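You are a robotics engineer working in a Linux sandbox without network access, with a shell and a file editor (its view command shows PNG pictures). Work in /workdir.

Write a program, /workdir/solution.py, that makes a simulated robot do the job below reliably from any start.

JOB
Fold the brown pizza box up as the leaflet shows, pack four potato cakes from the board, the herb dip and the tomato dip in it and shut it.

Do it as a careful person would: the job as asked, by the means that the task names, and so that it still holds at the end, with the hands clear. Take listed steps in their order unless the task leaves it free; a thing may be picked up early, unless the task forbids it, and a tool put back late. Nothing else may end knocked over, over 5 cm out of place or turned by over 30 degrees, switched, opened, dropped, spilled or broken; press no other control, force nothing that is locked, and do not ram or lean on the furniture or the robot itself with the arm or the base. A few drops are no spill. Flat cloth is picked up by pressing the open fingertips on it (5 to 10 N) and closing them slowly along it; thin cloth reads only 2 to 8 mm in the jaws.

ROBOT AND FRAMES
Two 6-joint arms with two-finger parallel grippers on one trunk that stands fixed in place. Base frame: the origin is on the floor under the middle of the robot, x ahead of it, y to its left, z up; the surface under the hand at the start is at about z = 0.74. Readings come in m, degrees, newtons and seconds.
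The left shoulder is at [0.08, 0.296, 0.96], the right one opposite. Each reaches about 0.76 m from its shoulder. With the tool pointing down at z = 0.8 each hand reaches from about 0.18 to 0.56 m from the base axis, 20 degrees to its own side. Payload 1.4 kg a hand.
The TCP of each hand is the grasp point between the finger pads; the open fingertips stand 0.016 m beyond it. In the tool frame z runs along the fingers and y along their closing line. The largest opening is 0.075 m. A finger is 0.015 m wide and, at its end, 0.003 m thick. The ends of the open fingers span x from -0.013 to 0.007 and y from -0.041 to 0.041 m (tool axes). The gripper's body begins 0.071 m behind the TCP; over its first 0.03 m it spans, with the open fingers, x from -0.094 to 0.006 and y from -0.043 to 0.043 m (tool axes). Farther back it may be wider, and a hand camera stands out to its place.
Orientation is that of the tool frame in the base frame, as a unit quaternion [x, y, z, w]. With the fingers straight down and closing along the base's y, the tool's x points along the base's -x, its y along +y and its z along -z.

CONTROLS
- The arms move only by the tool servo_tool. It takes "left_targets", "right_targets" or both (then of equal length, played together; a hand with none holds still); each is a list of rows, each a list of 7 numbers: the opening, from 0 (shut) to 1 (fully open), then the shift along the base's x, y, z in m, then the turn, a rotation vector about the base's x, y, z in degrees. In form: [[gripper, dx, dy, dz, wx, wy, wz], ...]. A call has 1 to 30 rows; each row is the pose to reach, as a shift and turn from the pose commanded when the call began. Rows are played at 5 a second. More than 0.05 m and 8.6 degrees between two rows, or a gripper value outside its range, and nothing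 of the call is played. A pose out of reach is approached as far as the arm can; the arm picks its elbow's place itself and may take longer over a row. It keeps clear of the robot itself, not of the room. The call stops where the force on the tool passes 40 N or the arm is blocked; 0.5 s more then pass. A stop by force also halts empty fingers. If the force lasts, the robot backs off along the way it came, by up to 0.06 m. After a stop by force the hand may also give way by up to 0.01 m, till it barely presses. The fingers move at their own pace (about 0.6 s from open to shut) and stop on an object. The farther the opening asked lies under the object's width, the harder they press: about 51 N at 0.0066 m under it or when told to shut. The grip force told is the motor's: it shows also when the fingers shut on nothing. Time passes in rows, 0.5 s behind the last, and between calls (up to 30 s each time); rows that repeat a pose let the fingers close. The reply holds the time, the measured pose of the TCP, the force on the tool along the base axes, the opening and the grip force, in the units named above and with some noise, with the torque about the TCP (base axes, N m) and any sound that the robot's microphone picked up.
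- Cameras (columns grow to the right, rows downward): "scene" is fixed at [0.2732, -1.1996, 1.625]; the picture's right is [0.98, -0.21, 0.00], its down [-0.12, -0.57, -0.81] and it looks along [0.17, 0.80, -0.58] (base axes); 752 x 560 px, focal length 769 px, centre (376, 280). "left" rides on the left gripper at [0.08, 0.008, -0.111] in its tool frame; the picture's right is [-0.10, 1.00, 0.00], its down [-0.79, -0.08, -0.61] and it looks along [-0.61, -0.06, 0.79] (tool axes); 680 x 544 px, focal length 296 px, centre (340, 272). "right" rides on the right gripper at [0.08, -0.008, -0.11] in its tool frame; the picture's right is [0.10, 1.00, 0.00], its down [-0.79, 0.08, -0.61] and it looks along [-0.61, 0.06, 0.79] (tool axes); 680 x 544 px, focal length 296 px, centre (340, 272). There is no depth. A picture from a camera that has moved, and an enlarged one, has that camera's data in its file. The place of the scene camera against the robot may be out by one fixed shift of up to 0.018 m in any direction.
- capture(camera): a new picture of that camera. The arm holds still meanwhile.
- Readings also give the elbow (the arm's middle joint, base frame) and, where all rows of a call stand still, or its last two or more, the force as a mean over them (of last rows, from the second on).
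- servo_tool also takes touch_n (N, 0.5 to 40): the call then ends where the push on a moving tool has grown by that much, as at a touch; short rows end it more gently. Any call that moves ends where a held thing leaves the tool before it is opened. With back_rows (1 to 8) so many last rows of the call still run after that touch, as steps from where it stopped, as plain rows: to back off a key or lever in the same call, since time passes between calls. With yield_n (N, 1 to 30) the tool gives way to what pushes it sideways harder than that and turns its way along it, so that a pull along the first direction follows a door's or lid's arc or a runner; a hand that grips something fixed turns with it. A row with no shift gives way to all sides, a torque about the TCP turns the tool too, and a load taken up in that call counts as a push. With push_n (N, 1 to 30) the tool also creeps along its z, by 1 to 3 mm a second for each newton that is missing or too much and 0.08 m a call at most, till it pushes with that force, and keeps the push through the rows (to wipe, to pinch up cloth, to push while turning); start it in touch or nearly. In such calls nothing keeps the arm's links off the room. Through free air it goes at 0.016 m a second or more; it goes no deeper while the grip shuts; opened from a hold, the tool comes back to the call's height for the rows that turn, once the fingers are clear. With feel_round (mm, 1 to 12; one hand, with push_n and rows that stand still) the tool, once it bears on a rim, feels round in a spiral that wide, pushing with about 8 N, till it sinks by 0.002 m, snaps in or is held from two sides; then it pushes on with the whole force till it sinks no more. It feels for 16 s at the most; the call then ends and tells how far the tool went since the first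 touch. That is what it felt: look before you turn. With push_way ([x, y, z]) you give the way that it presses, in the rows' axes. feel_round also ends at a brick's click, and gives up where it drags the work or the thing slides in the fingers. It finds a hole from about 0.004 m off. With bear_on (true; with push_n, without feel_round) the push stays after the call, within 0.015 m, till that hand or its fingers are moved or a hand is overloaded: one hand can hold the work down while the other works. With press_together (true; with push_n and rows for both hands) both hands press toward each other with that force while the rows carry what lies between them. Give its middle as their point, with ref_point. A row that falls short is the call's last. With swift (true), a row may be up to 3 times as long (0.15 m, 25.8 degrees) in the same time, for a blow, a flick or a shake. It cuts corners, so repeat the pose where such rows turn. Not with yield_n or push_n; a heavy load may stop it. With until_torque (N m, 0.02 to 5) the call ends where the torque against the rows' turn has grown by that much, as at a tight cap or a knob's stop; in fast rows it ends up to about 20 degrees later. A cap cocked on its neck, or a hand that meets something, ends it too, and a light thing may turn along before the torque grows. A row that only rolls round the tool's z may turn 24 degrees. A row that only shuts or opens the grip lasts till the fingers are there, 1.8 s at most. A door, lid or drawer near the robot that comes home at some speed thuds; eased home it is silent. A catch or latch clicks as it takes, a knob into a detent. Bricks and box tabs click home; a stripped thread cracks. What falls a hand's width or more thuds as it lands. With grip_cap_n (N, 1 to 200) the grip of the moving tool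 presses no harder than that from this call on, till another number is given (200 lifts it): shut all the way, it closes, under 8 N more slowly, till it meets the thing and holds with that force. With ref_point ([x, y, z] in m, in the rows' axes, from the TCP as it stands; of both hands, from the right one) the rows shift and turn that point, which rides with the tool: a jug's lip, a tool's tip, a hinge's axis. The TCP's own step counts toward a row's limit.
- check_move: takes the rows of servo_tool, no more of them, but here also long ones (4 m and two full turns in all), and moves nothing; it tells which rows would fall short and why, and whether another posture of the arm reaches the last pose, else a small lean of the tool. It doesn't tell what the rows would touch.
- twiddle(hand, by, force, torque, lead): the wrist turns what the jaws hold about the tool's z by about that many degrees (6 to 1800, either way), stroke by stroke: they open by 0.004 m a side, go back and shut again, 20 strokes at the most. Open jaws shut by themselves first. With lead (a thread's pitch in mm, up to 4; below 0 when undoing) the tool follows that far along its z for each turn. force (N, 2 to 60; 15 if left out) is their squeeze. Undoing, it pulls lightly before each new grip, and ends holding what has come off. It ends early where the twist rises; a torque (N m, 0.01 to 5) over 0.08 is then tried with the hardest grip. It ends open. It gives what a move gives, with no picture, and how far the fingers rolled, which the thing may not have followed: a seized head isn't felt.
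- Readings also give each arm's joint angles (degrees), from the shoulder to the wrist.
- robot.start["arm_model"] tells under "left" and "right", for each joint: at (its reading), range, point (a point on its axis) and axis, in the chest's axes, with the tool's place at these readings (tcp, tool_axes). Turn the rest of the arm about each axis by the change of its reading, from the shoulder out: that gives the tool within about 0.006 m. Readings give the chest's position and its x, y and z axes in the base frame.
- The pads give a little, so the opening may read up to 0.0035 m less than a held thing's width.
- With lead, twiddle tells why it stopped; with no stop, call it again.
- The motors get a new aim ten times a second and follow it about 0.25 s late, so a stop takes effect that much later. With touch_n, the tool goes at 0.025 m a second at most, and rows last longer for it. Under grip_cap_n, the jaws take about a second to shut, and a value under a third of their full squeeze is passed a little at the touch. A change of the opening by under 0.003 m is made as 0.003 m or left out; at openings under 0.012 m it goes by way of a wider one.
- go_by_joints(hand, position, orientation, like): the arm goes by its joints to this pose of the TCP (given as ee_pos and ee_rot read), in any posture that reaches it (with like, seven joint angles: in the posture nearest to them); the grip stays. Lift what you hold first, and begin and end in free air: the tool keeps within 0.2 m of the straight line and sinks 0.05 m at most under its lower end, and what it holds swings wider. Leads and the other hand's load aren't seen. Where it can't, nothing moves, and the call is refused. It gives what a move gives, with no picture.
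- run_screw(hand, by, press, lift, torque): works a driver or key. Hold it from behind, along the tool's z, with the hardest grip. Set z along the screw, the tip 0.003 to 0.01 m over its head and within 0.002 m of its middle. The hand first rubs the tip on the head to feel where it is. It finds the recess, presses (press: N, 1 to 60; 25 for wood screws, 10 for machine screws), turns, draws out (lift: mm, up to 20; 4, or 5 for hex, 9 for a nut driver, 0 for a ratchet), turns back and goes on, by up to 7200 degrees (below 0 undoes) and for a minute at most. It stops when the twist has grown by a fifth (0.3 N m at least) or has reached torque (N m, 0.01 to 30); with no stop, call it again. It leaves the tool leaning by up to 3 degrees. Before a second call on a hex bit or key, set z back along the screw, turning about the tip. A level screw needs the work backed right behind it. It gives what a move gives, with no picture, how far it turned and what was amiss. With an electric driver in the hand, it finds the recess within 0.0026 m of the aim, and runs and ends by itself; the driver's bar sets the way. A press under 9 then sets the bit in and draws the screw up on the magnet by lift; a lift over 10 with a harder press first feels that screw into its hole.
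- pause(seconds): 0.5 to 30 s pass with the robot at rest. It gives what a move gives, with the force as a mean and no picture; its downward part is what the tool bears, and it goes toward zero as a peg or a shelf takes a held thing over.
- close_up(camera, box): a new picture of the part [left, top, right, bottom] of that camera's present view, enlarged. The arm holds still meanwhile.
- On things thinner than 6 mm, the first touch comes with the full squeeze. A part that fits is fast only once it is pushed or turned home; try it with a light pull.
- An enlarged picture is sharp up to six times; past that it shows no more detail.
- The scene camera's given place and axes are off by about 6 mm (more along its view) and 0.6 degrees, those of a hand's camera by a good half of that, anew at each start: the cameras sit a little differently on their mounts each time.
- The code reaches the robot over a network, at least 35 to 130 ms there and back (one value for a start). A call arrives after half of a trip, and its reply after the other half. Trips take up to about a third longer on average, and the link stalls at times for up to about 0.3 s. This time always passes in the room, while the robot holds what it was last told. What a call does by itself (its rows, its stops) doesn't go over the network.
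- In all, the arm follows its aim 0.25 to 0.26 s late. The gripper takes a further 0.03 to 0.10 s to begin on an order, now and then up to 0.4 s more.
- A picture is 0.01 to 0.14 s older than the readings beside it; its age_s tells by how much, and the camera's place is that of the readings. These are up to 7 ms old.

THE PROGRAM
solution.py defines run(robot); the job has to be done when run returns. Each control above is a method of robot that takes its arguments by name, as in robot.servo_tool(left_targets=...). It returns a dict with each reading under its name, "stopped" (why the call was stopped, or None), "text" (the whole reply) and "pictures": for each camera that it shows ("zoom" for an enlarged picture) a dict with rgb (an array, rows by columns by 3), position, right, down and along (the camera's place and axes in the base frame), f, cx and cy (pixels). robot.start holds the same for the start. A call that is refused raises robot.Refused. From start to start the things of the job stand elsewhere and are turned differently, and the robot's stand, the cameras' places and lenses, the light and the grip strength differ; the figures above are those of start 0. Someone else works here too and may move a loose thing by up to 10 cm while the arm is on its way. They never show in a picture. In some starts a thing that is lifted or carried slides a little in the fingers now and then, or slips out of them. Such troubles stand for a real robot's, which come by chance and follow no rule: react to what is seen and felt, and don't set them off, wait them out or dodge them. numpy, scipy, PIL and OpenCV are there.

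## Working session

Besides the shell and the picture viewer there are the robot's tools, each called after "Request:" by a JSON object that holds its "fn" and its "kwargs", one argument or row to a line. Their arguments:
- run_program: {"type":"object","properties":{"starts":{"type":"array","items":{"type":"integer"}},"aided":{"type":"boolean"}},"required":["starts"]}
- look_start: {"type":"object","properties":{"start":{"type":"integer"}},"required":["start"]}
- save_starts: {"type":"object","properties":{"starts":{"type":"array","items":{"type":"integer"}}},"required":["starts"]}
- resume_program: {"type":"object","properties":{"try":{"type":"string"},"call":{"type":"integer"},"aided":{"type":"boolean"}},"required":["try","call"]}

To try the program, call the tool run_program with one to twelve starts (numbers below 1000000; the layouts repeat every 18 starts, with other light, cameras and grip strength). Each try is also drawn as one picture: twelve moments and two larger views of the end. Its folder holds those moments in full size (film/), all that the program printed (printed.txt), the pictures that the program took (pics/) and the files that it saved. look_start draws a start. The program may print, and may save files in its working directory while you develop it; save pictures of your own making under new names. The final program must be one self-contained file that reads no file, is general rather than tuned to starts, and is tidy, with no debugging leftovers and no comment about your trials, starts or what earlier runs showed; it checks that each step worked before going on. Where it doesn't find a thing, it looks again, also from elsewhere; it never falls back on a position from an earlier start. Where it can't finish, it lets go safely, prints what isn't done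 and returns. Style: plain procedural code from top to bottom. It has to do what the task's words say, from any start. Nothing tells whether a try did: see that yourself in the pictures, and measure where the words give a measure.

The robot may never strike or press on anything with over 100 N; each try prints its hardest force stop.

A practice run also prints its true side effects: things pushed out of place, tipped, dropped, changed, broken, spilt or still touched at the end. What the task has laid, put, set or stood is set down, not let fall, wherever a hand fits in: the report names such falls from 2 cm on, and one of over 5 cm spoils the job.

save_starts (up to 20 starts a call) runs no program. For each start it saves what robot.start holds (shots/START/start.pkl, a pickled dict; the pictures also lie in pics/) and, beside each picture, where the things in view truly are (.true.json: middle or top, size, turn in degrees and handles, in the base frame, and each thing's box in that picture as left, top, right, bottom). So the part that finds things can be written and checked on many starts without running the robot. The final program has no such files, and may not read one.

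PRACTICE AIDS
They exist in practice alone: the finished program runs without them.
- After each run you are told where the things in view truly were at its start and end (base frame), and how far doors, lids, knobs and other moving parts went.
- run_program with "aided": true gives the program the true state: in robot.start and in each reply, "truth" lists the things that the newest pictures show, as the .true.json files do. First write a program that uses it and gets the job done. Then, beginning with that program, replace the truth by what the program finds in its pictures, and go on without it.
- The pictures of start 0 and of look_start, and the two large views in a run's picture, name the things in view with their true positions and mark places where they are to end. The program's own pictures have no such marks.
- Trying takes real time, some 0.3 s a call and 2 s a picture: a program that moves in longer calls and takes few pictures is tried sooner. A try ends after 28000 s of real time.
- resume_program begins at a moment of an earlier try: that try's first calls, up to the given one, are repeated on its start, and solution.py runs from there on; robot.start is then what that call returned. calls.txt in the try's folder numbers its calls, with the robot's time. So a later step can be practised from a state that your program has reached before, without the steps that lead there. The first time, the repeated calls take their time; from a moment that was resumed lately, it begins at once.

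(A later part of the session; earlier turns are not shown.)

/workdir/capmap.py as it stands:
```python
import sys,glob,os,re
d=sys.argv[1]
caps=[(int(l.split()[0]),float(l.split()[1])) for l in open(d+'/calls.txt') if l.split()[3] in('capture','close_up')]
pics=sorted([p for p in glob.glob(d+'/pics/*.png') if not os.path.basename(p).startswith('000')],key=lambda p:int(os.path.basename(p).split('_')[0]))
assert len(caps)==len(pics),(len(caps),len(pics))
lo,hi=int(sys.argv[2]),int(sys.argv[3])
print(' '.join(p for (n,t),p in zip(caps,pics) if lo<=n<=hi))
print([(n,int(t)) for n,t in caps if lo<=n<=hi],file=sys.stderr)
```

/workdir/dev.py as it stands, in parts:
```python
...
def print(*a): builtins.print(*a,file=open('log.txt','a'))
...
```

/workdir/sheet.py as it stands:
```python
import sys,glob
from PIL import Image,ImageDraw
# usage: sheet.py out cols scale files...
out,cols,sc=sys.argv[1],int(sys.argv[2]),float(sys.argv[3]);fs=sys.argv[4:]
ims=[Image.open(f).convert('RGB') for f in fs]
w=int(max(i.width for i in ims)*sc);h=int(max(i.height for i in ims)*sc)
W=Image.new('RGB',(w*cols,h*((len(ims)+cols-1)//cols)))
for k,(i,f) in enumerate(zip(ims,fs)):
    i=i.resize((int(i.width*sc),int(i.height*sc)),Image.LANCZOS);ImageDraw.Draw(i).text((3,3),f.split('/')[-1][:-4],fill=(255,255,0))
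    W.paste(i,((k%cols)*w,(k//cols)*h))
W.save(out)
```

```bash
cd /workdir && ./final.sh && cmp solution.py old/final_v2.py && echo same; cat gs.py; python gs.py 155; for r in 149 150 151 152 153 154 155; do ls -d runs/${r}_* 2>/dev/null | tr '\n' ' '; echo; done; head -c 1800 runs/155_start*/log.txt | head -90
```

```text
unused top: []
1601 lines, longest 150
DUPLICATES []
same
import sys,glob,re,numpy as np
G=[];C=[];T=[]
for f in sorted(glob.glob(f'runs/{sys.argv[1]}*/log.txt')):
    L=open(f).read().split('\n');last=None
    ev=[]
    for i,l in enumerate(L):
        if m:=re.match(r'g(.)([\d.]+)/([\d.]+)',l):
            last=m[1]
            if last=='c': G.append((float(m[2]),float(m[3])))
        elif m:=re.match(r' c([\d.]+)/([\d.]+)',l):
            if last=='c': C.append((float(m[1]),float(m[2])))
        elif m:=re.match(r'T d(\d+),t(\d+)',l): T.append((int(m[1]),int(m[2])))
        if l.startswith((' low','Hitch','E ','FAILED')): ev.append(f'[{i}]'+l.strip()[:70])
    print(f.split('/')[1],'stops',sum('left the tool' in l for l in L),'misses',sum('miss' in l for l in L),*ev)
for n,v in (('grip',G),('carry',C),('end',T)):
    if v: print(n,len(v),np.percentile(np.array(v),[0,1,5,50,95,100],axis=0).T.round(1).tolist())
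155_start115 stops 23 misses 14 [7]low44.8/0.3 [130]low44.0/0.3 [153]low44.0/0.2 [156]low44.0/0.4 [189]E 96 [0.1 0.1 0.2 0.2]
155_start117 stops 24 misses 0 [142]low44.3/0.4 [173]E 96 [0.1 0.1 0.2 0.2]
155_start22 stops 24 misses 2 [174]E 96 [0.1 0.2 0.2 0.2]
155_start39 stops 23 misses 0 [103]Hitch in cycle: the cake is not where it was [168]E 96 [0.1 0.1 0.2 0.2]
155_start57 stops 24 misses 0 [172]E 96 [0.1 0.1 0.2 0.2]
155_start83 stops 21 misses 7 [176]E 96 [0.  0.1 0.2 0.2]
grip 143 [[42.9, 42.9, 43.7, 44.4, 44.4, 44.9], [0.5, 0.6, 0.9, 1.7, 2.3, 3.3]]
carry 429 [[42.9, 42.9, 43.7, 44.4, 44.4, 45.1], [0.2, 0.4, 0.8, 1.7, 2.5, 3.6]]
end 143 [[0.0, 0.0, 1.0, 2.0, 5.0, 7.0], [0.0, 0.0, 0.0, 0.0, 0.0, 0.0]]
runs/149_start115 
runs/150_start39 
runs/151_start100 runs/151_start115 runs/151_start22 runs/151_start35 runs/151_start37 runs/151_start39 runs/151_start53 runs/151_start57 runs/151_start62 runs/151_start83 
runs/152_start22 runs/152_start57 runs/152_start62 runs/152_start83 
runs/153_start115 
runs/154_start117 runs/154_start22 runs/154_start57 runs/154_start83 
runs/155_start115 runs/155_start117 runs/155_start22 runs/155_start39 runs/155_start57 runs/155_start83 
==> runs/155_start115/log.txt <==
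cal l [ 0.8  0.9  0.2 -2.2  1.   4.8] [-5.  2.  2.] [ 0.  -0.8] [ 0.8 -1.5  2.9] 19 2.1
cal r [-0.6  0.7  0.7  0.9  0.1  1.3] [ 5. -2.  1.] [ 0.2 -0.8] [-4.3  3.3  6.4] 19 2.1
edge 0.328
stock 3 c86,-327:94 c1,-316:84 c-8,-400:79 c80,-412:63 h177,-337:91 t167,-421:71
119 EXTRA ['stopped in row 3 (left hand): the held thing left the tool; the commanded pose is now the measured one']
gc44.4/0.5
 c44.8/0.3
 low44.8/0.3
 c44.4/1.0
 c44.8/1.4
held p s16 f0 z5 h9 t0 w44.4 85,-329
T d2,t0
144 EXTRA ['stopped in row 3 (left hand): the held thing left the tool; the commanded pose is now the measured one']
gc44.0/2.1
 c44.0/2.0
 c44.0/1.7
 c44.0/1.7
held p s16 f-1 z3 h8 t0 w44.0 80,-413
T d2,t0
  miss 2,-1,6
  miss 4,1,4
171 EXTRA ['stopped in row 2 (left hand): the held thing left the tool; the commanded pose is now the measured one']
gc43.7/1.8
 c43.7/2.5
 c43.7/1.9
 c43.7/1.6
held p s18 f-3 z4 h7 t1 w43.7 5,-319
T d5,t0
  miss 5,-1,5
  miss -4,0,-4
197 EXTRA ['stopped in row 3 (left hand): the held thing left the tool; the commanded pose is now the measured one']
gc44.8/1.1
 c44.8/0.6
 c44.8/0.6
 c44.8/0.8
held p s22 f2 z8 h12 t0 w44.8 -10,-403
T d3,t0
250 EXTRA ['stopped in row 2 (left hand): the held thing left the tool; the commanded pose is now the measured one']
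gc43.7/1.1
 c43.7/1.1
 c43.7/0.8
 c43.7/0.9
held p s16 f-3 z3 h5 t0 w43.7 88,-334
T d5,t0
274 EXTRA ['stopped in row 3 (left hand): the held thing left the tool; the commanded pose is now the measured one']
gc43.7/2.2
 c43.7/2.0
 c43.7/2.1
 c43.7/1.6
held p s16 f-2 z3 h7 t0 w43.7 80,-414
T d2,t0
  miss 8,1,6
  miss 0,0,-4
300 EXTRA ['stopped in row 2 (left hand): the held thing left the tool; the commanded pose is now the measured one']
gc42.9/2.7
 c42.9/2.6
 c42.9/2.3
 c42.9/2.5
held p s18 f-0 z8 h15 t1 w42.9 2,-
==> runs/155_start117/log.txt <==
cal l [-0.6  0.6  0.7  1.8 -0.6 -2.3] [ 3.  0. -1.] [ 0.3 -0.9] [ 3.4 -1.3 -0.7] 18 1.6
cal r [ 0.   1.1  0.2 -0.5 -1.4 -0.7] [-2. -0.  3.] [ 0.1 -0.7] [-0.9 -0.1  3.1] 18 1.6
edge 0.276
stock 4 c134,-346:88 c119,-262:78 c49,-360:71 c33,-275:68 h-40,-375:77 t-53,-290:58
119 EXTRA ['stopped in row 3 (left hand): the held thing left the tool; the commanded pose is now the measured one']
gc44.3/2.3
 c44.3/1.5
 c44.3/1.5
 c44.3/1.5
held p s16 f1 z3 h6 t1 w44.3 118,-262
T d1,t0
143 EXTRA ['stopped in row 4 (left hand): the held thing left the tool; the commanded pose is now the measured one']
gc44.3/1.8
 c44.3/2.0
 c44.3/1.9
 c44.3/2.3
held p s16 f4 z4 h7 t0 w44.3 130,-344
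T d6,t0
167 EXTRA ['stopped in row 4 (left hand): the held thing left the tool; the commanded pose is now the measured one']
gc44.3/1.7
 c44.3/1.8
 c44.3/1.9
 c44.3/1.4
held p s16 f-0 z2 h6 t0 w44.3 32,-276
T d4,t0
191 EXTRA ['stopped in row 3 (left hand): the held thing left the tool; the commanded pose is now the measured one']
gc44.3/1.4
 c44.3/1.3
 c44.3/1.1
```

```bash
cd /workdir && for f in e25.py e26.py e27.py; do echo "== $f"; cat $f | cut -c1-220; done
```

```text
== e25.py
def run(robot):
    set_up(robot);begin(robot);look_round()
    a=W.arm['left']
    def err(item,h,bearing):
        return rot(UP, bearing).T @ (fingertip('left') - item.at - UP * h)
    f=lambda e:sq((e*1000).round().astype(int))
    for item in sorted(W.food,key=lambda f:-radius('left',f.at)):
        slant=max(slant_for(item.at),16)
        try:
            bearing=free_bearing(item,slant)
            out=[item.kind[0],'r%.0f s%.0f'%(1000*radius('left',item.at),slant)]
            for var in 'AB':
                for height in (.1,.04):
                    goal=over(item.at,height,bearing,slant,g=1)
                    if height>.05: travel('left',goal.at,goal.R,1)
                    else: move('left',goal,way(n=2))
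                    if var=='A':
                        view = develop(take_view('left'))
                        s = [g for g in food_in(view, .3) if g.kind == item.kind and np.linalg.norm((g.at - item.at)[:2]) < (.04 if height>.05 else .016)]
                        ahead=rot(UP,bearing)[:,0];doubt=0 if height>.05 else np.interp(slant, (20, 32), (0, 1))
                        if s: item.at = s[0].at - doubt * ahead * ((s[0].at - item.at) @ ahead)
                        else: raise Hitch('gone')
                out.append(var)
                if var=='A':
                    move('left', over(item.at, .04, bearing, slant), over(item.at, .025, bearing, slant, step=.012), way(n=2))
                    out.append(f(err(item,.025,bearing)))
                    trim('left')
                    move('left', over(item.at, .007, bearing, slant, step=.009), way(n=2))
                    out.append(f(err(item,.007,bearing)))
                    trim('left',0)
                else:
                    aim=item.at
                    move('left', over(item.at, .04, bearing, slant))
                    for height in (.025,.007,.007,.007):
                        move('left', over(aim, height, bearing, slant, step=.009), way(n=2))
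                        miss=fingertip('left')-item.at-UP*height
                        out.append(f(err(item,height,bearing)))
                        if height<.01 and abs(miss[2])<.004 and np.linalg.norm(miss[:2])<.007: break
                        aim=aim-.7*miss
                    take_view('left')
                    if item.kind=='cake':
                        out.append('G')
                        for rep in range(8):
                            r=W.robot.servo_tool(left_targets=[[.0395/.075,0,0,0,0,0,0]]*9,grip_cap_n=3.5)
                            out.append(f"{r['left_gripper_width']*1000:.1f}/{r['left_finger_force']}"+'!'*bool(r['stopped']))
                            W.reply=W.robot.servo_tool(left_targets=[[1,0,0,0,0,0,0]]*4)
                            if r['stopped']: adopt('left');a.sent=read_pose('left');a.lost=True
                move('left',over(item.at,.1,bearing,slant))
            print('T',*out)
        except Hitch as e: print('T hitch',e)
== e26.py
def run(robot):
    set_up(robot);begin(robot);look_round()
    a=W.arm['left']
    SET=[(39.5,3.5),(39.5,2.5),(39.5,2),(45.5,3.5)];RES={s:[] for s in SET}
    for item in sorted([f for f in W.food if f.kind=='cake'],key=lambda f:-radius('left',f.at)):
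        slant=max(slant_for(item.at),16)
        try:
            bearing=free_bearing(item,slant)
            for height in (.1,.04):
                goal=over(item.at,height,bearing,slant,g=1)
                if height>.05: travel('left',goal.at,goal.R,1)
                else: move('left',goal,way(n=2))
                view = develop(take_view('left'))
                s = [g for g in food_in(view, .3) if g.kind == item.kind and np.linalg.norm((g.at - item.at)[:2]) < (.04 if height>.05 else .016)]
                ahead=rot(UP,bearing)[:,0];doubt=0 if height>.05 else np.interp(slant, (20, 32), (0, 1))
                if s: item.at = s[0].at - doubt * ahead * ((s[0].at - item.at) @ ahead)
                else: raise Hitch('gone')
            straddle(item,bearing,slant)
            for rep in range(160):
                w,cap=SET[rep%4]
                r=W.robot.servo_tool(left_targets=[[w/75,0,0,0,0,0,0]]*9,grip_cap_n=cap)
                rec=(r['left_gripper_width']*1000,r['left_finger_force'],bool(r['stopped']));RES[w,cap].append(rec)
                if (rec[2] and w<45) or rec[0]<39 or rec[1]>6: print('A',rep,w,cap,'%.1f/%.1f'%rec[:2],(r['stopped'] or '')[:17])
                W.reply=W.robot.servo_tool(left_targets=[[.85,0,0,0,0,0,0]]*2)
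                if r['stopped']:
                    adopt('left');a.sent=read_pose('left');a.lost=True
                    if rec[0]<37 or (rec[0]<40.5 and rec[1]<2.6): print('A DENT');break
                    move('left',over(item.at,.04,bearing,slant,g=1));regain('left');straddle(item,bearing,slant)
            move('left',over(item.at,.1,bearing,slant,g=1))
        except Hitch as e: print('A hitch',e)
    for s,v in RES.items():
        v=np.array(v);print('S',s,len(v),'stops',int(v[:,2].sum()),'w',np.percentile(v[:,0],[0,5,50,95,100]).round(1),'F',np.percentile(v[:,1],[0,5,50,95,100]).round(1))
== e27.py
def truth_of(item):
    take_view('left')
    I=[x for x in W.last_truth if 'cake' in x['name']]
    p,R=true_pose('left');tp=p+R@tip();fw=unit(R[:,2]*[1,1,0])
    T=min(I,key=lambda x:np.linalg.norm((GAUGE[0]@x['centre']+GAUGE[1]-tp)[:2]));P=GAUGE[0]@T['centre']+GAUGE[1]
    return f"f{(P-tp)@fw*1000:.0f},z{(P-tp)[2]*1000:.0f},t{T['tilt']:.0f}"
def raw(w,n=1):
    r=W.reply=W.robot.servo_tool(left_targets=[[w/75,0,0,0,0,0,0]]*n,grip_cap_n=200);a=W.arm['left'];a.g=w/75
    if r['stopped']: adopt('left');a.sent=read_pose('left');a.lost=True
    return (r['left_gripper_width']*1000,r['left_finger_force'],bool(r['stopped']))
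fmt=lambda rec:'%.1f/%.1f'%rec[:2]+'!'*rec[2]
def approach(item,bearing,slant):
    for height in (.1,.04):
        goal=over(item.at,height,bearing,slant,g=1)
        if height>.05: travel('left',goal.at,goal.R,1)
        else: move('left',goal,way(n=2))
        view = develop(take_view('left'))
        s = [g for g in food_in(view, .3) if g.kind == item.kind and np.linalg.norm((g.at - item.at)[:2]) < (.04 if height>.05 else .016)]
        ahead=rot(UP,bearing)[:,0];doubt=0 if height>.05 else np.interp(slant, (20, 32), (0, 1))
        if s: item.at = s[0].at - doubt * ahead * ((s[0].at - item.at) @ ahead)
        else: raise Hitch('gone')
    straddle(item,bearing,slant)
def run(robot):
    set_up(robot);begin(robot);look_round()
    a=W.arm['left'];RES={}
    for item in sorted([f for f in W.food if f.kind=='cake'],key=lambda f:-radius('left',f.at)):
        slant=max(slant_for(item.at),16)
        bearing=free_bearing(item,slant)
        for w in (47.5,46.5,45.5,44.5):
            out=[w]
            try:
                approach(item,bearing,slant)
                out+=[fmt(raw(51)),fmt(raw(w,3)),truth_of(item)]
                side=item.at+rot(UP,bearing)[:,1]*-.1-rot(UP,bearing)[:,0]*.05
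                move('left',over(item.at,.05,bearing,slant,step=.016),over(side,.05,bearing-25,slant,step=.025),over(item.at,.05,bearing,slant,step=.025),way(n=2))
                out+=[fmt((width('left')*1000,W.reply['left_finger_force'],False)),truth_of(item)]
                move('left',over(item.at,.008,bearing,slant,step=.012),way(n=2),way(g=.8,n=2),over(item.at,.1,bearing,slant))
            except Hitch as e: out.append(str(e)[:60])
            print('C',*out)
        try:
            approach(item,bearing,slant)
            for rep in range(60):
                key=[(51,45.5),(51,44.5),(64,45)][rep%3]
                first=raw(key[0]);rec=raw(key[1],3);RES.setdefault(key,[]).append(rec)
                if rec[0]<42.5 or rec[1]>3.5 or first[2]: print('A',rep,key,fmt(first),fmt(rec))
                raw(64)
                if rec[2] or first[2]: move('left',over(item.at,.04,bearing,slant,g=1));regain('left');straddle(item,bearing,slant)
            move('left',over(item.at,.1,bearing,slant,g=1))
        except Hitch as e: print('A hitch',e)
    for s,v in RES.items():
        v=np.array(v);print('S',s,len(v),'stops',int(v[:,2].sum()),'w',np.percentile(v[:,0],[0,5,50,95,100]).round(1),'F',np.percentile(v[:,1],[0,5,50,95,100]).round(1))
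```

```bash
cd /workdir && for d in runs/154_start*; do echo $d; grep -E '^(S|A|C) ' $d/log.txt | cut -c1-150 | awk '/^A/{a++; if(a>6) next} /^C/{if($2!="44.5") next} {print}'; done; for d in runs/152_start* runs/153_start*; do echo $d; grep -E '^(S|A) ' $d/log.txt | cut -c1-150 | head -14; done
```

```text
runs/154_start117
C 44.5 50.5/0.1 44.3/0.3! f3,z2,t0 44.6/1.8 f3,z1,t1
C 44.5 50.9/0.1 44.3/1.2! f2,z4,t0 44.3/1.8 f2,z4,t0
A 40 (51, 44.5) 50.5/0.1 43.7/4.9!
C 44.5 50.5/0.1 43.3/1.4! f3,z4,t0 43.3/2.1 f2,z4,t0
C 44.5 50.7/0.0 43.5/2.3! f4,z5,t0 43.3/2.1 f4,z5,t0
S (51, 45.5) 80 stops 36 w [43.9 44.1 45.3 46.  46.4] F [0.  0.  1.  2.4 3. ]
S (51, 44.5) 80 stops 49 w [42.8 43.3 44.3 44.6 45.6] F [0.  0.2 1.5 2.7 4.9]
S (64, 45) 80 stops 19 w [43.9 44.6 45.2 45.4 46.2] F [0.  0.1 1.  2.3 3.1]
runs/154_start22
C 44.5 50.6/0.1 44.9/1.1 f1,z3,t0 44.9/1.4 f1,z2,t0
A 18 (51, 45.5) 51.6/0.1 46.1/3.7
C 44.5 50.9/0.1 44.2/1.9! f3,z4,t0 43.9/2.1 f2,z4,t1
A 13 (51, 44.5) 50.6/0.2 44.2/3.8!
C 44.5 50.9/0.1 43.7/2.0! f1,z4,t0 43.7/1.8 f1,z5,t0
A 1 (51, 44.5) 50.6/0.1 43.4/5.6!
C 44.5 50.9/0.0 44.4/2.0! f3,z4,t0 44.4/1.9 f4,z4,t0
S (51, 45.5) 80 stops 27 w [43.7 43.9 45.4 46.6 46.6] F [0.  0.  0.9 2.2 3.7]
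S (51, 44.5) 80 stops 43 w [43.  43.2 44.4 44.9 45.6] F [0.  0.1 1.4 3.1 5.6]
S (64, 45) 80 stops 21 w [43.4 44.6 45.1 45.4 46.1] F [0.  0.2 1.  2.3 2.7]
runs/154_start57
C 44.5 gone
A hitch gone
C 44.5 gone
A hitch gone
C 44.5 50.7/0.1 42.9/2.7! f-0,z4,t0 42.9/1.9 f-1,z4,t0
C 44.5 50.7/0.4 43.8/1.4! f-0,z4,t0 43.8/1.2 f-1,z4,t0
S (51, 45.5) 40 stops 30 w [43.8 43.8 44.4 44.7 45.3] F [0.5 0.9 1.3 1.9 2.1]
S (51, 44.5) 40 stops 38 w [42.6 42.6 44.1 44.4 45.6] F [0.1 0.8 1.4 2.4 2.6]
S (64, 45) 40 stops 36 w [43.5 43.5 44.1 45.  45. ] F [0.3 0.8 1.3 2.  2.3]
runs/154_start83
C 44.5 50.8/0.1 43.7/2.6! f1,z2,t0 43.7/2.1 f0,z2,t0
C 44.5 the fingers do not get round the cake
A 13 (51, 44.5) 50.8/0.1 42.7/3.8!
A 23 (64, 45) 64.0/0.0 43.4/3.6!
A 38 (64, 45) 64.0/0.1 43.0/3.6!
A 52 (51, 44.5) 51.1/0.2 42.0/3.8!
C 44.5 51.1/0.0 44.4/2.3! f2,z1,t0 44.4/2.2 f0,z1,t0
A 7 (51, 44.5) 50.4/0.1 42.3/4.0!
A 26 (64, 45) 64.0/0.1 44.1/3.7!
C 44.5 51.1/0.1 44.4/2.5! f2,z4,t0 44.4/1.7 f1,z4,t0
S (51, 45.5) 80 stops 53 w [43.4 43.7 44.8 45.8 46.5] F [0.  0.4 1.8 2.8 3.2]
S (51, 44.5) 80 stops 70 w [42.  42.7 44.1 44.8 45.8] F [0.8 1.2 2.1 3.6 4. ]
S (64, 45) 80 stops 66 w [43.  43.4 44.4 45.8 46.5] F [0.  0.4 1.8 3.3 3.7]
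runs/152_start22
A 33 39.5 2.5 38.6/7.3 stopped in row 9 
A 84 39.5 3.5 39.8/1.9 stopped in row 9 
A DENT
A 38 39.5 2 38.9/4.0 stopped in row 9 
A 40 39.5 3.5 39.6/3.6 stopped in row 8 
A 52 39.5 3.5 39.8/0.1 stopped in row 9 
A DENT
A 118 39.5 2 40.3/3.5 stopped in row 8 
A 150 39.5 2 40.3/4.0 stopped in row 7 
A 112 39.5 3.5 39.1/0.1 stopped in row 9 
A DENT
S (39.5, 3.5) 105 stops 4 w [39.1 40.1 41.8 42.5 45.4] F [0.1 2.1 2.7 3.6 4.7]
S (39.5, 2.5) 102 stops 1 w [38.6 40.3 41.8 45.6 47.8] F [1.2 1.8 2.8 3.8 7.3]
S (39.5, 2) 102 stops 3 w [38.9 40.3 41.8 46.3 47.8] F [1.  1.5 2.8 4.2 4.5]
runs/152_start57
A 30 39.5 2 38.4/6.5 stopped in row 9 
A 34 39.5 2 38.4/6.7 stopped in row 9 
A 46 39.5 2 33.0/15.9 stopped in row 8 
A DENT
A 29 39.5 2.5 39.6/3.6 stopped in row 9 
A 36 39.5 3.5 38.1/6.3 stopped in row 9 
A 61 39.5 2.5 39.3/4.3 stopped in row 7 
A 85 39.5 2.5 39.3/4.3 stopped in row 9 
A 104 39.5 3.5 38.4/5.7 stopped in row 9 
A 120 39.5 3.5 39.3/4.2 stopped in row 9 
A 130 39.5 2 44.4/10.3 
A 20 39.5 3.5 39.6/0.1 stopped in row 9 
A DENT
A 36 39.5 3.5 39.3/0.1 stopped in row 9 
runs/152_start62
A 34 39.5 2 39.9/0.5 stopped in row 8 
A DENT
A 28 39.5 3.5 37.2/4.2 stopped in row 9 
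A 29 39.5 2.5 38.6/2.4 stopped in row 5 
A DENT
A 69 39.5 2.5 39.3/4.2 stopped in row 8 
A 72 39.5 3.5 39.3/3.4 stopped in row 5 
A 76 39.5 3.5 39.5/3.8 stopped in row 7 
A 88 39.5 3.5 39.5/3.5 stopped in row 6 
A 92 39.5 3.5 39.7/3.7 stopped in row 7 
A 96 39.5 3.5 39.5/3.4 stopped in row 8 
A 112 39.5 3.5 39.7/3.7 stopped in row 9 
A 116 39.5 3.5 39.7/3.2 stopped in row 7 
A 120 39.5 3.5 39.7/3.5 stopped in row 8 
runs/152_start83
A 8 39.5 3.5 39.5/6.3 stopped in row 9 
A 26 39.5 2 40.6/4.8 stopped in row 9 
A 50 39.5 2 38.8/7.6 stopped in row 9 
A 62 39.5 2 39.5/6.1 stopped in row 9 
A 72 39.5 3.5 39.2/3.2 stopped in row 6 
A 80 39.5 3.5 38.1/0.2 
A 81 39.5 2.5 38.5/0.0 
A 82 39.5 2 38.5/0.3 
A 85 39.5 2.5 38.5/0.6 
A 88 39.5 3.5 38.5/0.2 
A 89 39.5 2.5 38.5/0.1 
A 90 39.5 2 38.5/0.1 
A 93 39.5 2.5 38.5/0.2 
A 96 39.5 3.5 38.5/0.0 
runs/153_start115grep: runs/153_start115/log.txt: No such file or directory
```

```bash
cd /workdir && cat runs/158_start141/printed.txt | cut -c1-300; python capmap.py runs/158_start141 740 1400 > /tmp/l.txt; tr ' ' '\n' < /tmp/l.txt | sed 's/.*pics.//' | tr '\n' ' '; sed -n 735,806p runs/158_start141/calls.txt | grep -v check_move | awk '{printf "%s:%s(%.1f) ", $1, substr($4,1,3), $2-p; p=$2; if($4=="capture") printf "\n"}'; grep -n "def try_to" -A22 fold.py; grep -n "def make_way" -A14 fold.py; grep -n "def let_go" -A22 fold.py
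```

```text
Hitch in roll_front: stopped in row 2 (right hand): the force on the tool passed its limit at 40 N (the readings are from after the stop); the commanded pose is now the measured one
Hitch in close_lid: the front wall is not between the fingers
Hitch in close_lid: the front wall is not between the fingers
Hitch in close_lid: the front wall is not between the fingers
Hitch in close_lid: the front wall is not between the fingers
Hitch in close_lid: the front wall is not between the fingers
Not done: shutting the box (the lid does not stay shut).
817_right.png 855_right.png 858_right.png 869_right.png 872_right.png 886_right.png 889_right.png 902_right.png 905_right.png 918_right.png 922_right.png 935_right.png 938_right.png 957_right.png 960_right.png 972_right.png 975_right.png 988_right.png 991_right.png 1004_right.png 1007_right.png 1021_right.png 1024_right.png 1035_right.png 1038_right.png 1051_right.png 1054_right.png 1074_right.png 1077_right.png 1088_right.png 1091_right.png 1104_right.png 1107_right.png 1121_right.png 1124_right.png 1137_right.png 1140_right.png 1153_right.png 1156_right.png 1170_right.png 1173_right.png 1202_left.png 1205_left.png 1211_left.png 1214_left.png 1217_left.png 1220_left.png 1223_left.png 1229_left.png 1232_left.png 1251_left.png 1255_left.png 1258_left.png 1279_left.png 1284_left.png 1287_left.png 1307_left.png 1311_left.png 1314_left.png 1335_left.png 1340_left.png 1343_left.png 1364_left.png 1369_left.png 1372_left.png 1393_left.png 1397_left.png 1400_left.png 1404_left.png 1407_left.png 1418_left.png 1421_left.png 1434_left.png 1437_left.png 1450_left.png 1453_left.png 736:ser(1088.3) 738:ser(2.9) 740:ser(1.3) 742:ser(1.2) 744:ser(1.1) 746:ser(1.5) 748:ser(1.3) 750:ser(1.4) 752:ser(1.3) 754:ser(1.1) 756:ser(1.1) 758:ser(4.4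) 760:ser(2.1) 762:ser(3.8) 763:cap(0.1) 
765:ser(1.6) 767:ser(1.7) 769:ser(2.5) 771:ser(2.6) 773:ser(1.4) 775:ser(2.1) 777:ser(1.9) 779:ser(1.5) 781:ser(2.6) 783:ser(1.3) 785:ser(1.5) 787:ser(1.3) 789:ser(2.0) 791:ser(1.5) 793:ser(1.5) 794:go_(0.9) 796:ser(4.1) 797:go_(0.8) 799:ser(2.1) 800:cap(0.1) 
802:ser(4.2) 803:cap(0.1) 
805:ser(5.5) 33:def try_to(step, *args):
34-    """Carry out a step; after a hitch, free the hands so that it can be tried anew."""
35-    try:
36-        step(*args)
37-        return True
38-    except Hitch as hitch:
39-        print(f'Hitch in {step.__name__}: {hitch}')
40-        let_go()
41-        return False
42-
43-
44-def radius(h, point):
45-    return np.linalg.norm((point - W.arm[h].foot)[:2])
46-
47-
48-def drag(start, end, press=8):
49-    """Press the shut fingertips on the card and draw it along."""
50-    h = min(HANDS, key=lambda h: max(radius(h, start), radius(h, end)) + .08 * (h == 'left'))
51-    park(HANDS[h == 'left'])
52-    R = upright(h, max(start, end, key=lambda p: radius(h, p)))
53-    reach_over(h, start, R, 0)
54-    move(h, way(start + UP * .015, R, 0), way(n=1), way(start + UP * .003, n=2), way(push=-press * UP, n=3))
55-    landed = fingertip(h)
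12:def make_way():
13-    """Take the right hand aside, by whichever way is free, if it is close to the left one."""
14-    a = W.arm['right']
15-    for shift in ((.03, -.13, .01), (.04, -.04, .04), (0, -.13, .06), (-.03, -.13, .01), (0, 0, .08), (0, -.13, 0)):
16-        if np.linalg.norm(a.p - W.arm['left'].p) < .19:
17-            with suppress(Hitch):
18-                rise('right', .08)
19-                move('right', way(a.p + a.R @ tip() + shift))
20-
21-
22-def let_go():
23-    """Open and lift the hands; the left opens wide while the front wall is loose, since that springs after the fingers."""
24-    for h in HANDS[::-1] * 3:
25-        with suppress(Hitch):
26-            if W.arm[h].p[2] < TABLE + .11:
22:def let_go():
23-    """Open and lift the hands; the left opens wide while the front wall is loose, since that springs after the fingers."""
24-    for h in HANDS[::-1] * 3:
25-        with suppress(Hitch):
26-            if W.arm[h].p[2] < TABLE + .11:
27-                trim(h, 0)
28-                move(h, way(g=min(1, width(h) / .075 + (.3 if W.latched or h == 'right' else 1)), push=0 * UP, n=4))
29-                rise(h, .12)
30-        make_way()
31-
32-
33-def try_to(step, *args):
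34-    """Carry out a step; after a hitch, free the hands so that it can be tried anew."""
35-    try:
36-        step(*args)
37-        return True
38-    except Hitch as hitch:
39-        print(f'Hitch in {step.__name__}: {hitch}')
40-        let_go()
41-        return False
42-
43-
44-def radius(h, point):[(763, 1112), (800, 1147), (803, 1152), (814, 1171), (817, 1175), (830, 1194), (833, 1199), (846, 1220), (849, 1224), (862, 1245), (865, 1249), (878, 1271), (881, 1275), (900, 1301), (903, 1305), (914, 1323), (917, 1327), (930, 1348), (933, 1353), (946, 1375), (949, 1379), (962, 1401), (965, 1406), (976, 1425), (979, 1429), (992, 1450), (995, 1454), (1014, 1481), (1017, 1486), (1028, 1503), (1031, 1507), (1044, 1529), (1047, 1533), (1060, 1555), (1063, 1559), (1076, 1581), (1079, 1586), (1092, 1608), (1095, 1612), (1108, 1632), (1111, 1637), (1140, 1695), (1143, 1700), (1148, 1707), (1151, 1712), (1154, 1717), (1157, 1721), (1160, 1724), (1166, 1727), (1169, 1729), (1188, 1750), (1192, 1755), (1195, 1757), (1216, 1777), (1221, 1782), (1224, 1784), (1243, 1804), (1247, 1808), (1250, 1810), (1271, 1830), (1276, 1834), (1279, 1836), (1300, 1856), (1305, 1860), (1308, 1862), (1329, 1883), (1333, 1886), (1336, 1890), (1339, 1895), (1342, 1900), (1353, 1912), (1356, 1917), (1369, 1933), (1372, 1937), (1385, 1953), (1388, 1957)]
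```

```bash
cd /workdir/runs/158_start141/pics && python /workdir/sheet.py /tmp/a.png 4 .6 817_right.png 855_right.png 858_right.png 872_right.png 1173_right.png 1202_left.png 1205_left.png 1214_left.png 1364_left.png 1393_left.png 1397_left.png 1400_left.png 1404_left.png 1407_left.png 1418_left.png 1421_left.png
```

```text
(no output)
```

View /tmp/a.png

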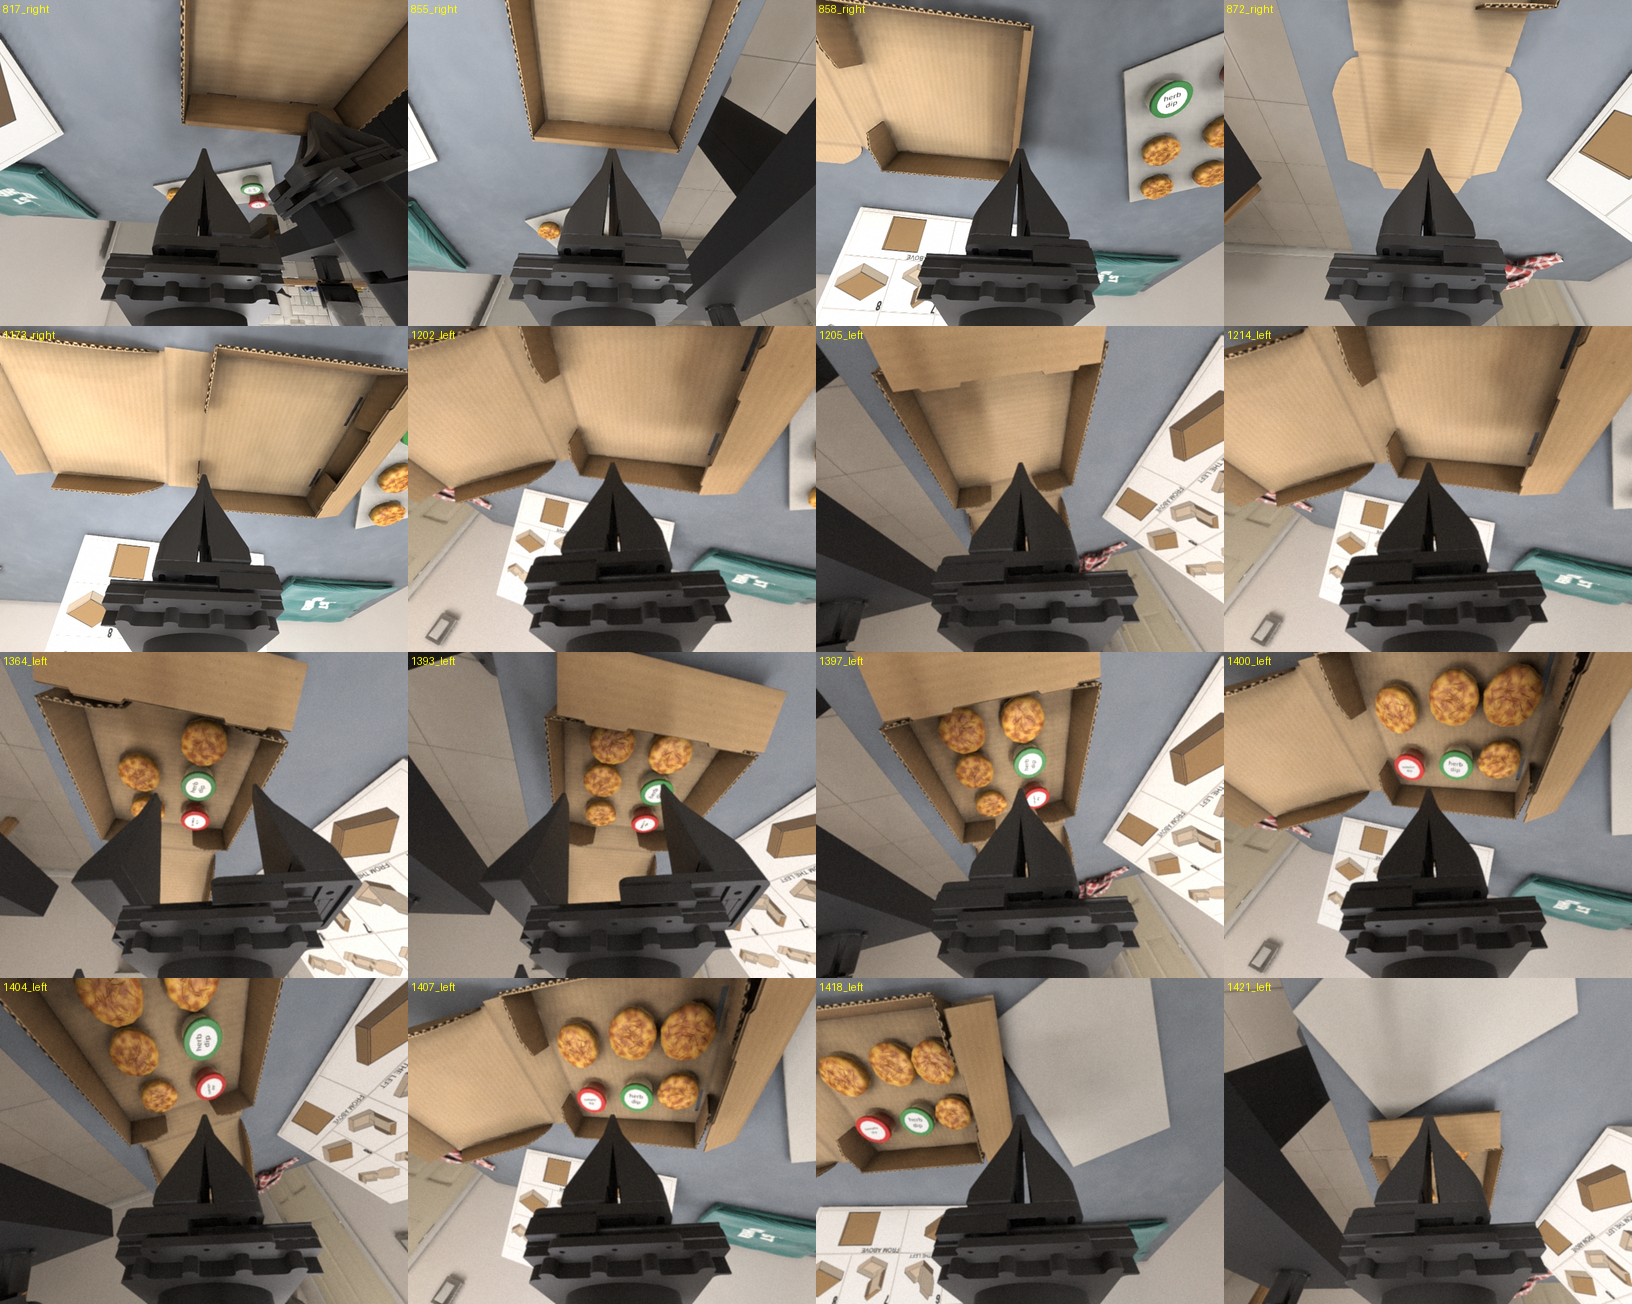

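```bash
cd /workdir/runs/158_start141/pics && python /workdir/sheet.py /tmp/a.png 6 .42 869_right.png 886_right.png 889_right.png 902_right.png 905_right.png 918_right.png 922_right.png 935_right.png 938_right.png 957_right.png 960_right.png 972_right.png 975_right.png 988_right.png 991_right.png 1004_right.png 1021_right.png 1051_right.png 1074_right.png 1104_right.png 1137_right.png 1153_right.png 1156_right.png 1170_right.png; cd /workdir; sed -n 1,12p fold.py; sed -n 44,110p fold.py; grep -n "def fit_box" -A40 see.py
```

```text
# ---------------------------------------------------------------- moving the box about

def reach_over(h, point, R, opening, ref=None, height=.085):
    a = W.arm[h]
    if np.linalg.norm(a.p - point) > .1 or a.R[:, 1] @ R[:, 1] < .8:
        rise(h, min(.1, point[2] + height - TABLE))
        travel(h, point + UP * height, R, opening / .075, ref)


def make_way():
def radius(h, point):
    return np.linalg.norm((point - W.arm[h].foot)[:2])


def drag(start, end, press=8):
    """Press the shut fingertips on the card and draw it along."""
    h = min(HANDS, key=lambda h: max(radius(h, start), radius(h, end)) + .08 * (h == 'left'))
    park(HANDS[h == 'left'])
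    R = upright(h, max(start, end, key=lambda p: radius(h, p)))
    reach_over(h, start, R, 0)
    move(h, way(start + UP * .015, R, 0), way(n=1), way(start + UP * .003, n=2), way(push=-press * UP, n=3))
    landed = fingertip(h)
    move(h, way(end + UP * .003, push=-press * UP + .4 * press * unit(end - start), step=.012), way(n=2))
    end = end + (end - start - fingertip(h) + landed) * [1, 1, 0]
    move(h, way(end + UP * .003, n=2), way(n=2), way(push=0 * UP, n=3), way(end + UP * .08))
    if h == 'left':
        park(h)


def swing(goal):
    """Turn the flat blank by drawing the end that is farther off to its place; the other end stays about where it is."""
    def path(spot):
        return on_box(*spot), goal.c + goal.B @ [*spot, 0]

    front, lid = (abs(np.subtract(*path((0, y)))[0]) for y in (-.15, .35))
    spots = [(.075, -.13), (0, -.13), (-.075, -.13)] if front > lid else [(.115, .3), (.06, .372), (0, .372), (-.06, .372), (-.115, .3)]
    drag(*next((p for p in map(path, spots) if min(p[0][0], p[1][0]) > max(W.edge + .02, .28)), path(spots[-1])))


def carry(goal):
    """Take the box by its near side and slide it to the goal."""
    h, grip = 'right', np.array([.0965 + .03 / np.tan(np.radians(W.box.angle['near side'])), .02, .03])
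    start, end = on_box(*grip), goal.c + goal.B @ grip
    R = max((easier(h, start, hand_turn(W.box.B[:, 0], 1, slant, 0)) for slant in (0, 25, -25)), key=lambda R: min(2, room(h, start, R)))
    reach_over(h, start, R, .05, height=.06)
    move(h, way(start + UP * .04, R, .6), way(start), way(n=1), way(g=0, n=6), grip_cap_n=35)
    move(h, way(start + UP * .004), way(end + UP * .004, goal.B @ W.box.B.T @ R, step=.015, turn=4), way(end, n=2))
    move(h, way(g=.5, n=3), way(end + UP * .05))


def place_box(x, y, along=0, slack=.015):
    park('left')
    for attempt in range(9):
        askew = wrap(181 - W.box.yaw)
        goal, square = new_box(x, y, W.box.yaw + np.clip(askew, -50, 50)), abs(askew) < 4
        if square and np.linalg.norm(goal.c - W.box.c) < slack + .002 * attempt:
            return
        if W.box.angle['near side'] > 70:
            try_to(carry, goal)
        elif square:
            try_to(drag, on_box(0, .06), on_box(0, .06) + goal.c - W.box.c)
        else:
            try_to(swing, goal)
        W.box = new_box(*goal.c[:2], goal.yaw, W.box.angle) if square or W.box.angle['near side'] > 70 else W.box
        observe(along, far=not square)
    raise Failed('the box cannot be brought to its working place')


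# ---------------------------------------------------------------- creasing flaps

# Where along its crease a flap is worked, its length, and the hand's tilt for lifting it and for folding it over.
FLAPS = {'inner wall': (0, .0502, 48, 0), 'near side': (.04, .0511, 42, 33), 'far side': (.04, .0511, 55, 38),
         'near wing': (.25, .04, 42, 33), 'far wing': (.25, .04, 48, 38), 'flap': (0, .041, 48, 38)}


def hand_turn(out, roll, slant, tilt):
    """The hand astride a crease: closing across it, slanted along it, tilted about it with the fingers pointing out."""
253:def fit_box(views, box, worked, distance, turn):
254-    """The box near the given state, of which the worked creases' angles are only guessed. If it fits badly, the raised ones are doubted too."""
255-    def refined(start, loose):
256-        found = fit(views, start, [.0012, .004], np.r_[.01, .01, 3, [15 if name in loose else 2 for name in NAMES[1:]]], (14, 7, 4, 2.5))
257-        found.loose, found.share = loose, len(found.hits) / max(1, len(found.tried))
258-        found.merit = 2 * len(found.hits) - len(found.tried) - sum(abs(found.box.angle[name] - box.angle[name]) for name in loose) / 20
259-        return found
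260-
261-    placed = search(views, scan_angle(views, box, 'lid') if 'lid' in worked else box, distance, np.arange(-turn, turn + 1, 3))
262-    best = refined(placed, [*worked, *['back wall'] * ('lid' in worked)])
263-    for name in [*worked, *(n for n in NAMES[1:] if n not in worked and box.angle[n] > 8)]:
264-        if name in worked or .3 < best.share < .77:
265-            scanned = scan_angle(views, best.box if best.share > .77 else reshaped(placed, {n: best.box.angle[n] for n in best.loose}), name)
266-            other = max((refined(reshaped(scanned, {name: scanned.angle[name] + d}), [*{*best.loose, name}]) for d in (0, -12, 12)),
267-                        key=lambda f: f.merit)
268-            best = other if other.merit > best.merit + 30 * (name not in worked) else best
269-    best.sure = len(best.hits) > 60 and best.share > .7 and all(sum(best.hits == i) + 4 >= .35 * sum(best.tried == i)
270-                                                                for i in map(NAMES.index, worked))
271-    best.angles = {name: best.box.angle[name] for name in best.loose if best.sure}
272-    return best
273-
274-
275-# ---------------------------------------------------------------- the table's edge and the food
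276-
277-FINE_X, FINE_Y = np.arange(.15, .8, .002), np.arange(-.45, .5, .002)
278-
279-
280-def table_edge(views):
281-    grey = sum(from_above(v, (abs(v.warmth) < .03) * (v.light > 60) * v.free) for v in views)
282-    other = sum(from_above(v, (v.warmth > .04) * (v.card < 0) * v.free) for v in views)
283-    share = ((grey - other) / (grey + other + 1))[:, (MAP_Y > -.7) & (MAP_Y < .3)].mean(1)
284-    return MAP_X[np.argmax(np.cumsum(-share)[MAP_X < .45])] + GRID
285-
286-
287-def find_food(view, floor, least_steep=.6):
288-    """The cakes and dips in the view, taken to stand at this height; a dip is a coloured ring round a white label."""
289-    r = np.hypot(*np.mgrid[-17:18, -17:18]) * .002
290-    band = lambda inner, outer: ((r >= inner) & (r < outer)) / ((r >= inner) & (r < outer)).sum()
291-    disc, ring, found = band(0, .026) - .5 * band(.028, .033), band(.018, .023) - band(0, .014), []
292-    for kind, colour, height, shape in (('cake', (view.warmth > .28 - view.light / 2300) & (view.green > -.07), .014, disc),
293-                                        ('tomato dip', view.green < -.07, .026, ring),
```

View /tmp/a.png

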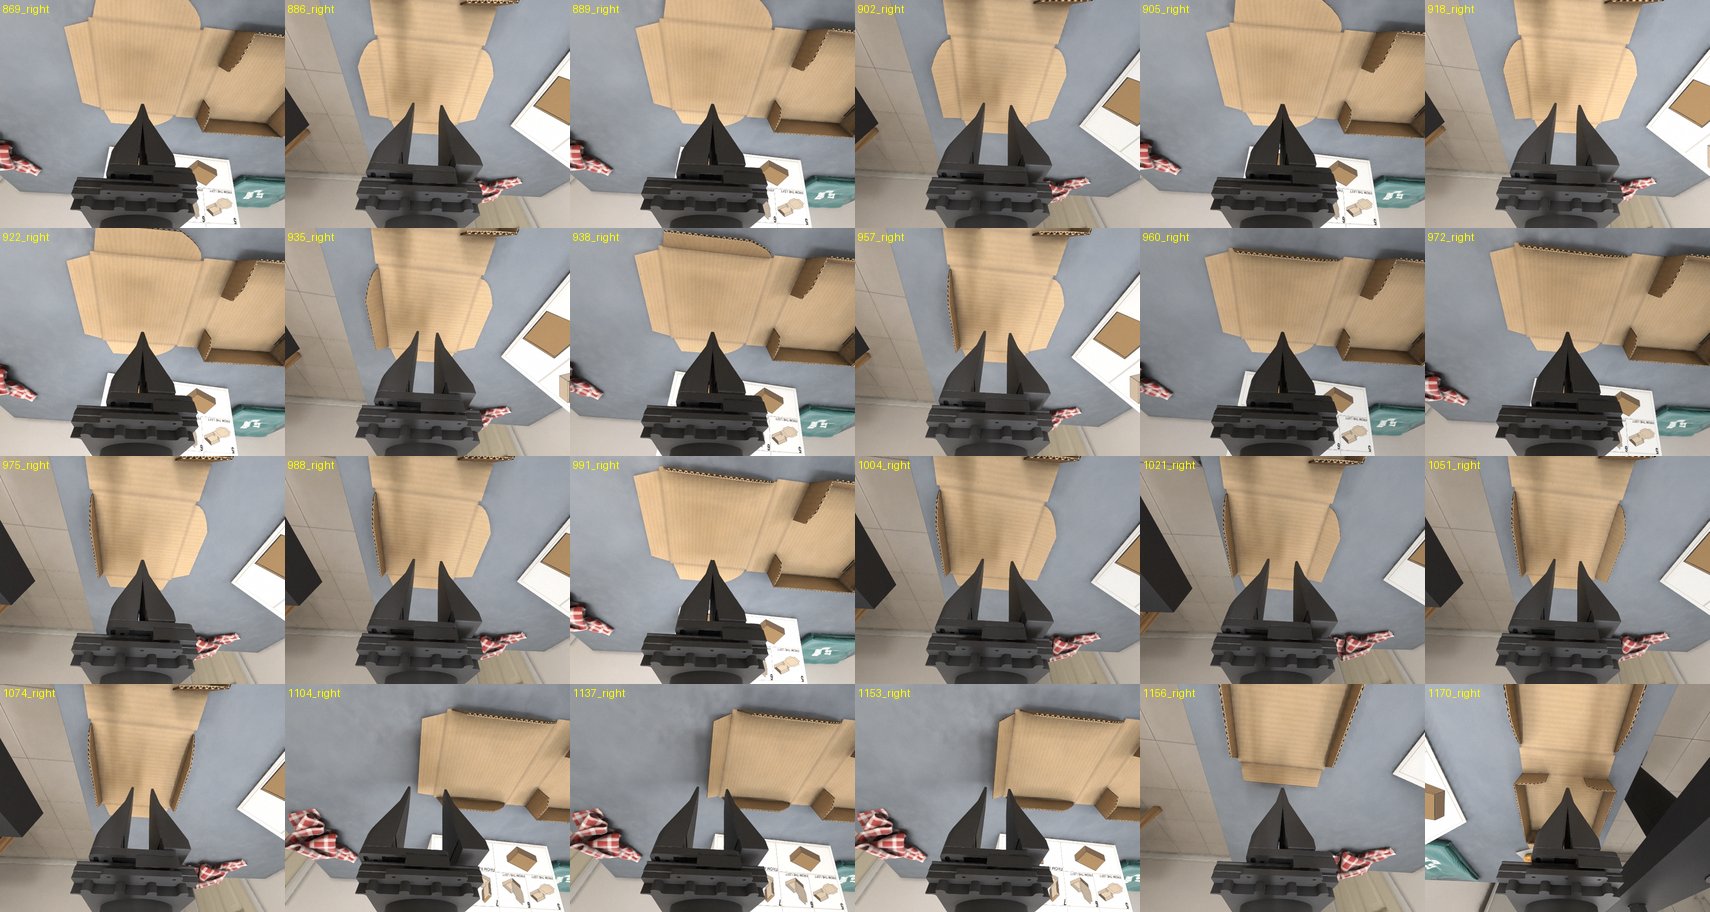

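```bash
cd /workdir && python - <<'E'
import glob,re
n=0
for f in sorted(glob.glob('runs/1[2-5]*/log.txt')):
    L=open(f).read().split('\n')
    R=[i for i,l in enumerate(L) if l.startswith('rim') or 'Hitch in roll_front' in l]
    if not R: continue
    out=[]
    for i in R:
        j=i-1
        while j>0 and ' see' not in L[j]: j-=1
        ev=[]
        for l in L[j+1:i+1]:
            if 'click' in l: ev.append('C%d'%l.count('click'))
            if 'passed its limit' in l and 'EXTRA' in l: ev.append('S')
        k=i+1
        while k<len(L) and ' see' not in L[k]:
            if 'click' in L[k]: ev.append('lateC')
            k+=1
        fw=re.findall(r'fw=(\d+)',L[k]) if k<len(L) else ''
        out.append(f"{L[i][:7].replace('Hitch i','H')}:{''.join(ev)}>{'/'.join(fw)}")
    s=' '.join(out)
    if not re.fullmatch(r'rim1\ds:C2>\d+/\d+',s): print(f.split('/')[1],s)
    else: n+=1
print('plain',n)
E
```

```text
122_start22 rim32s:C2>95/89
122_start23 rim20s:C2>93/90
122_start25 rim30s:C2>92/90
122_start28 rim30s:C2>94/89
122_start30 rim30s:C2>92/90
122_start33 rim30s:C2>93/89
126_start18 rim20s:C2>93/90
126_start19 rim20s:C2>94/90
126_start27 rim32s:C2>93/90
126_start29 rim20s:C2>93/89
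126_start35 rim33s:C2>92/89
130_start38 rim20s:C2>92/90
130_start43 rim32s:C2>92/89
130_start45 rim55s:>53/52 rim18s:C2>92/89
130_start46 rim34s:C2>93/89
130_start48 rim30s:C2>93/90
130_start53 rim30s:C2>93/90
135_start54 rim30s:C2>93/89
135_start55 rim53s:>51/52 rim19s:C2>92/89
135_start58 rim42s:C2>93/89
135_start59 rim20s:C2>94/90
135_start62 rim54s:>52/52 rim18s:C2>93/89
135_start63 rim31s:C2>93/89
135_start74 rim31s:C2>93/90
139_start74 rim20s:C2>93/90
139_start81 rim31s:C2>94/89
139_start82 rim31s:C2>92/89
139_start83 rim20s:C2>95/89
139_start86 rim30s:C2>92/89
139_start88 rim34s:C2>93/89
139_start94 rim20s:C2>93/90
139_start98 rim53s:>52/52 rim19s:C2>93/89
plain 12
```

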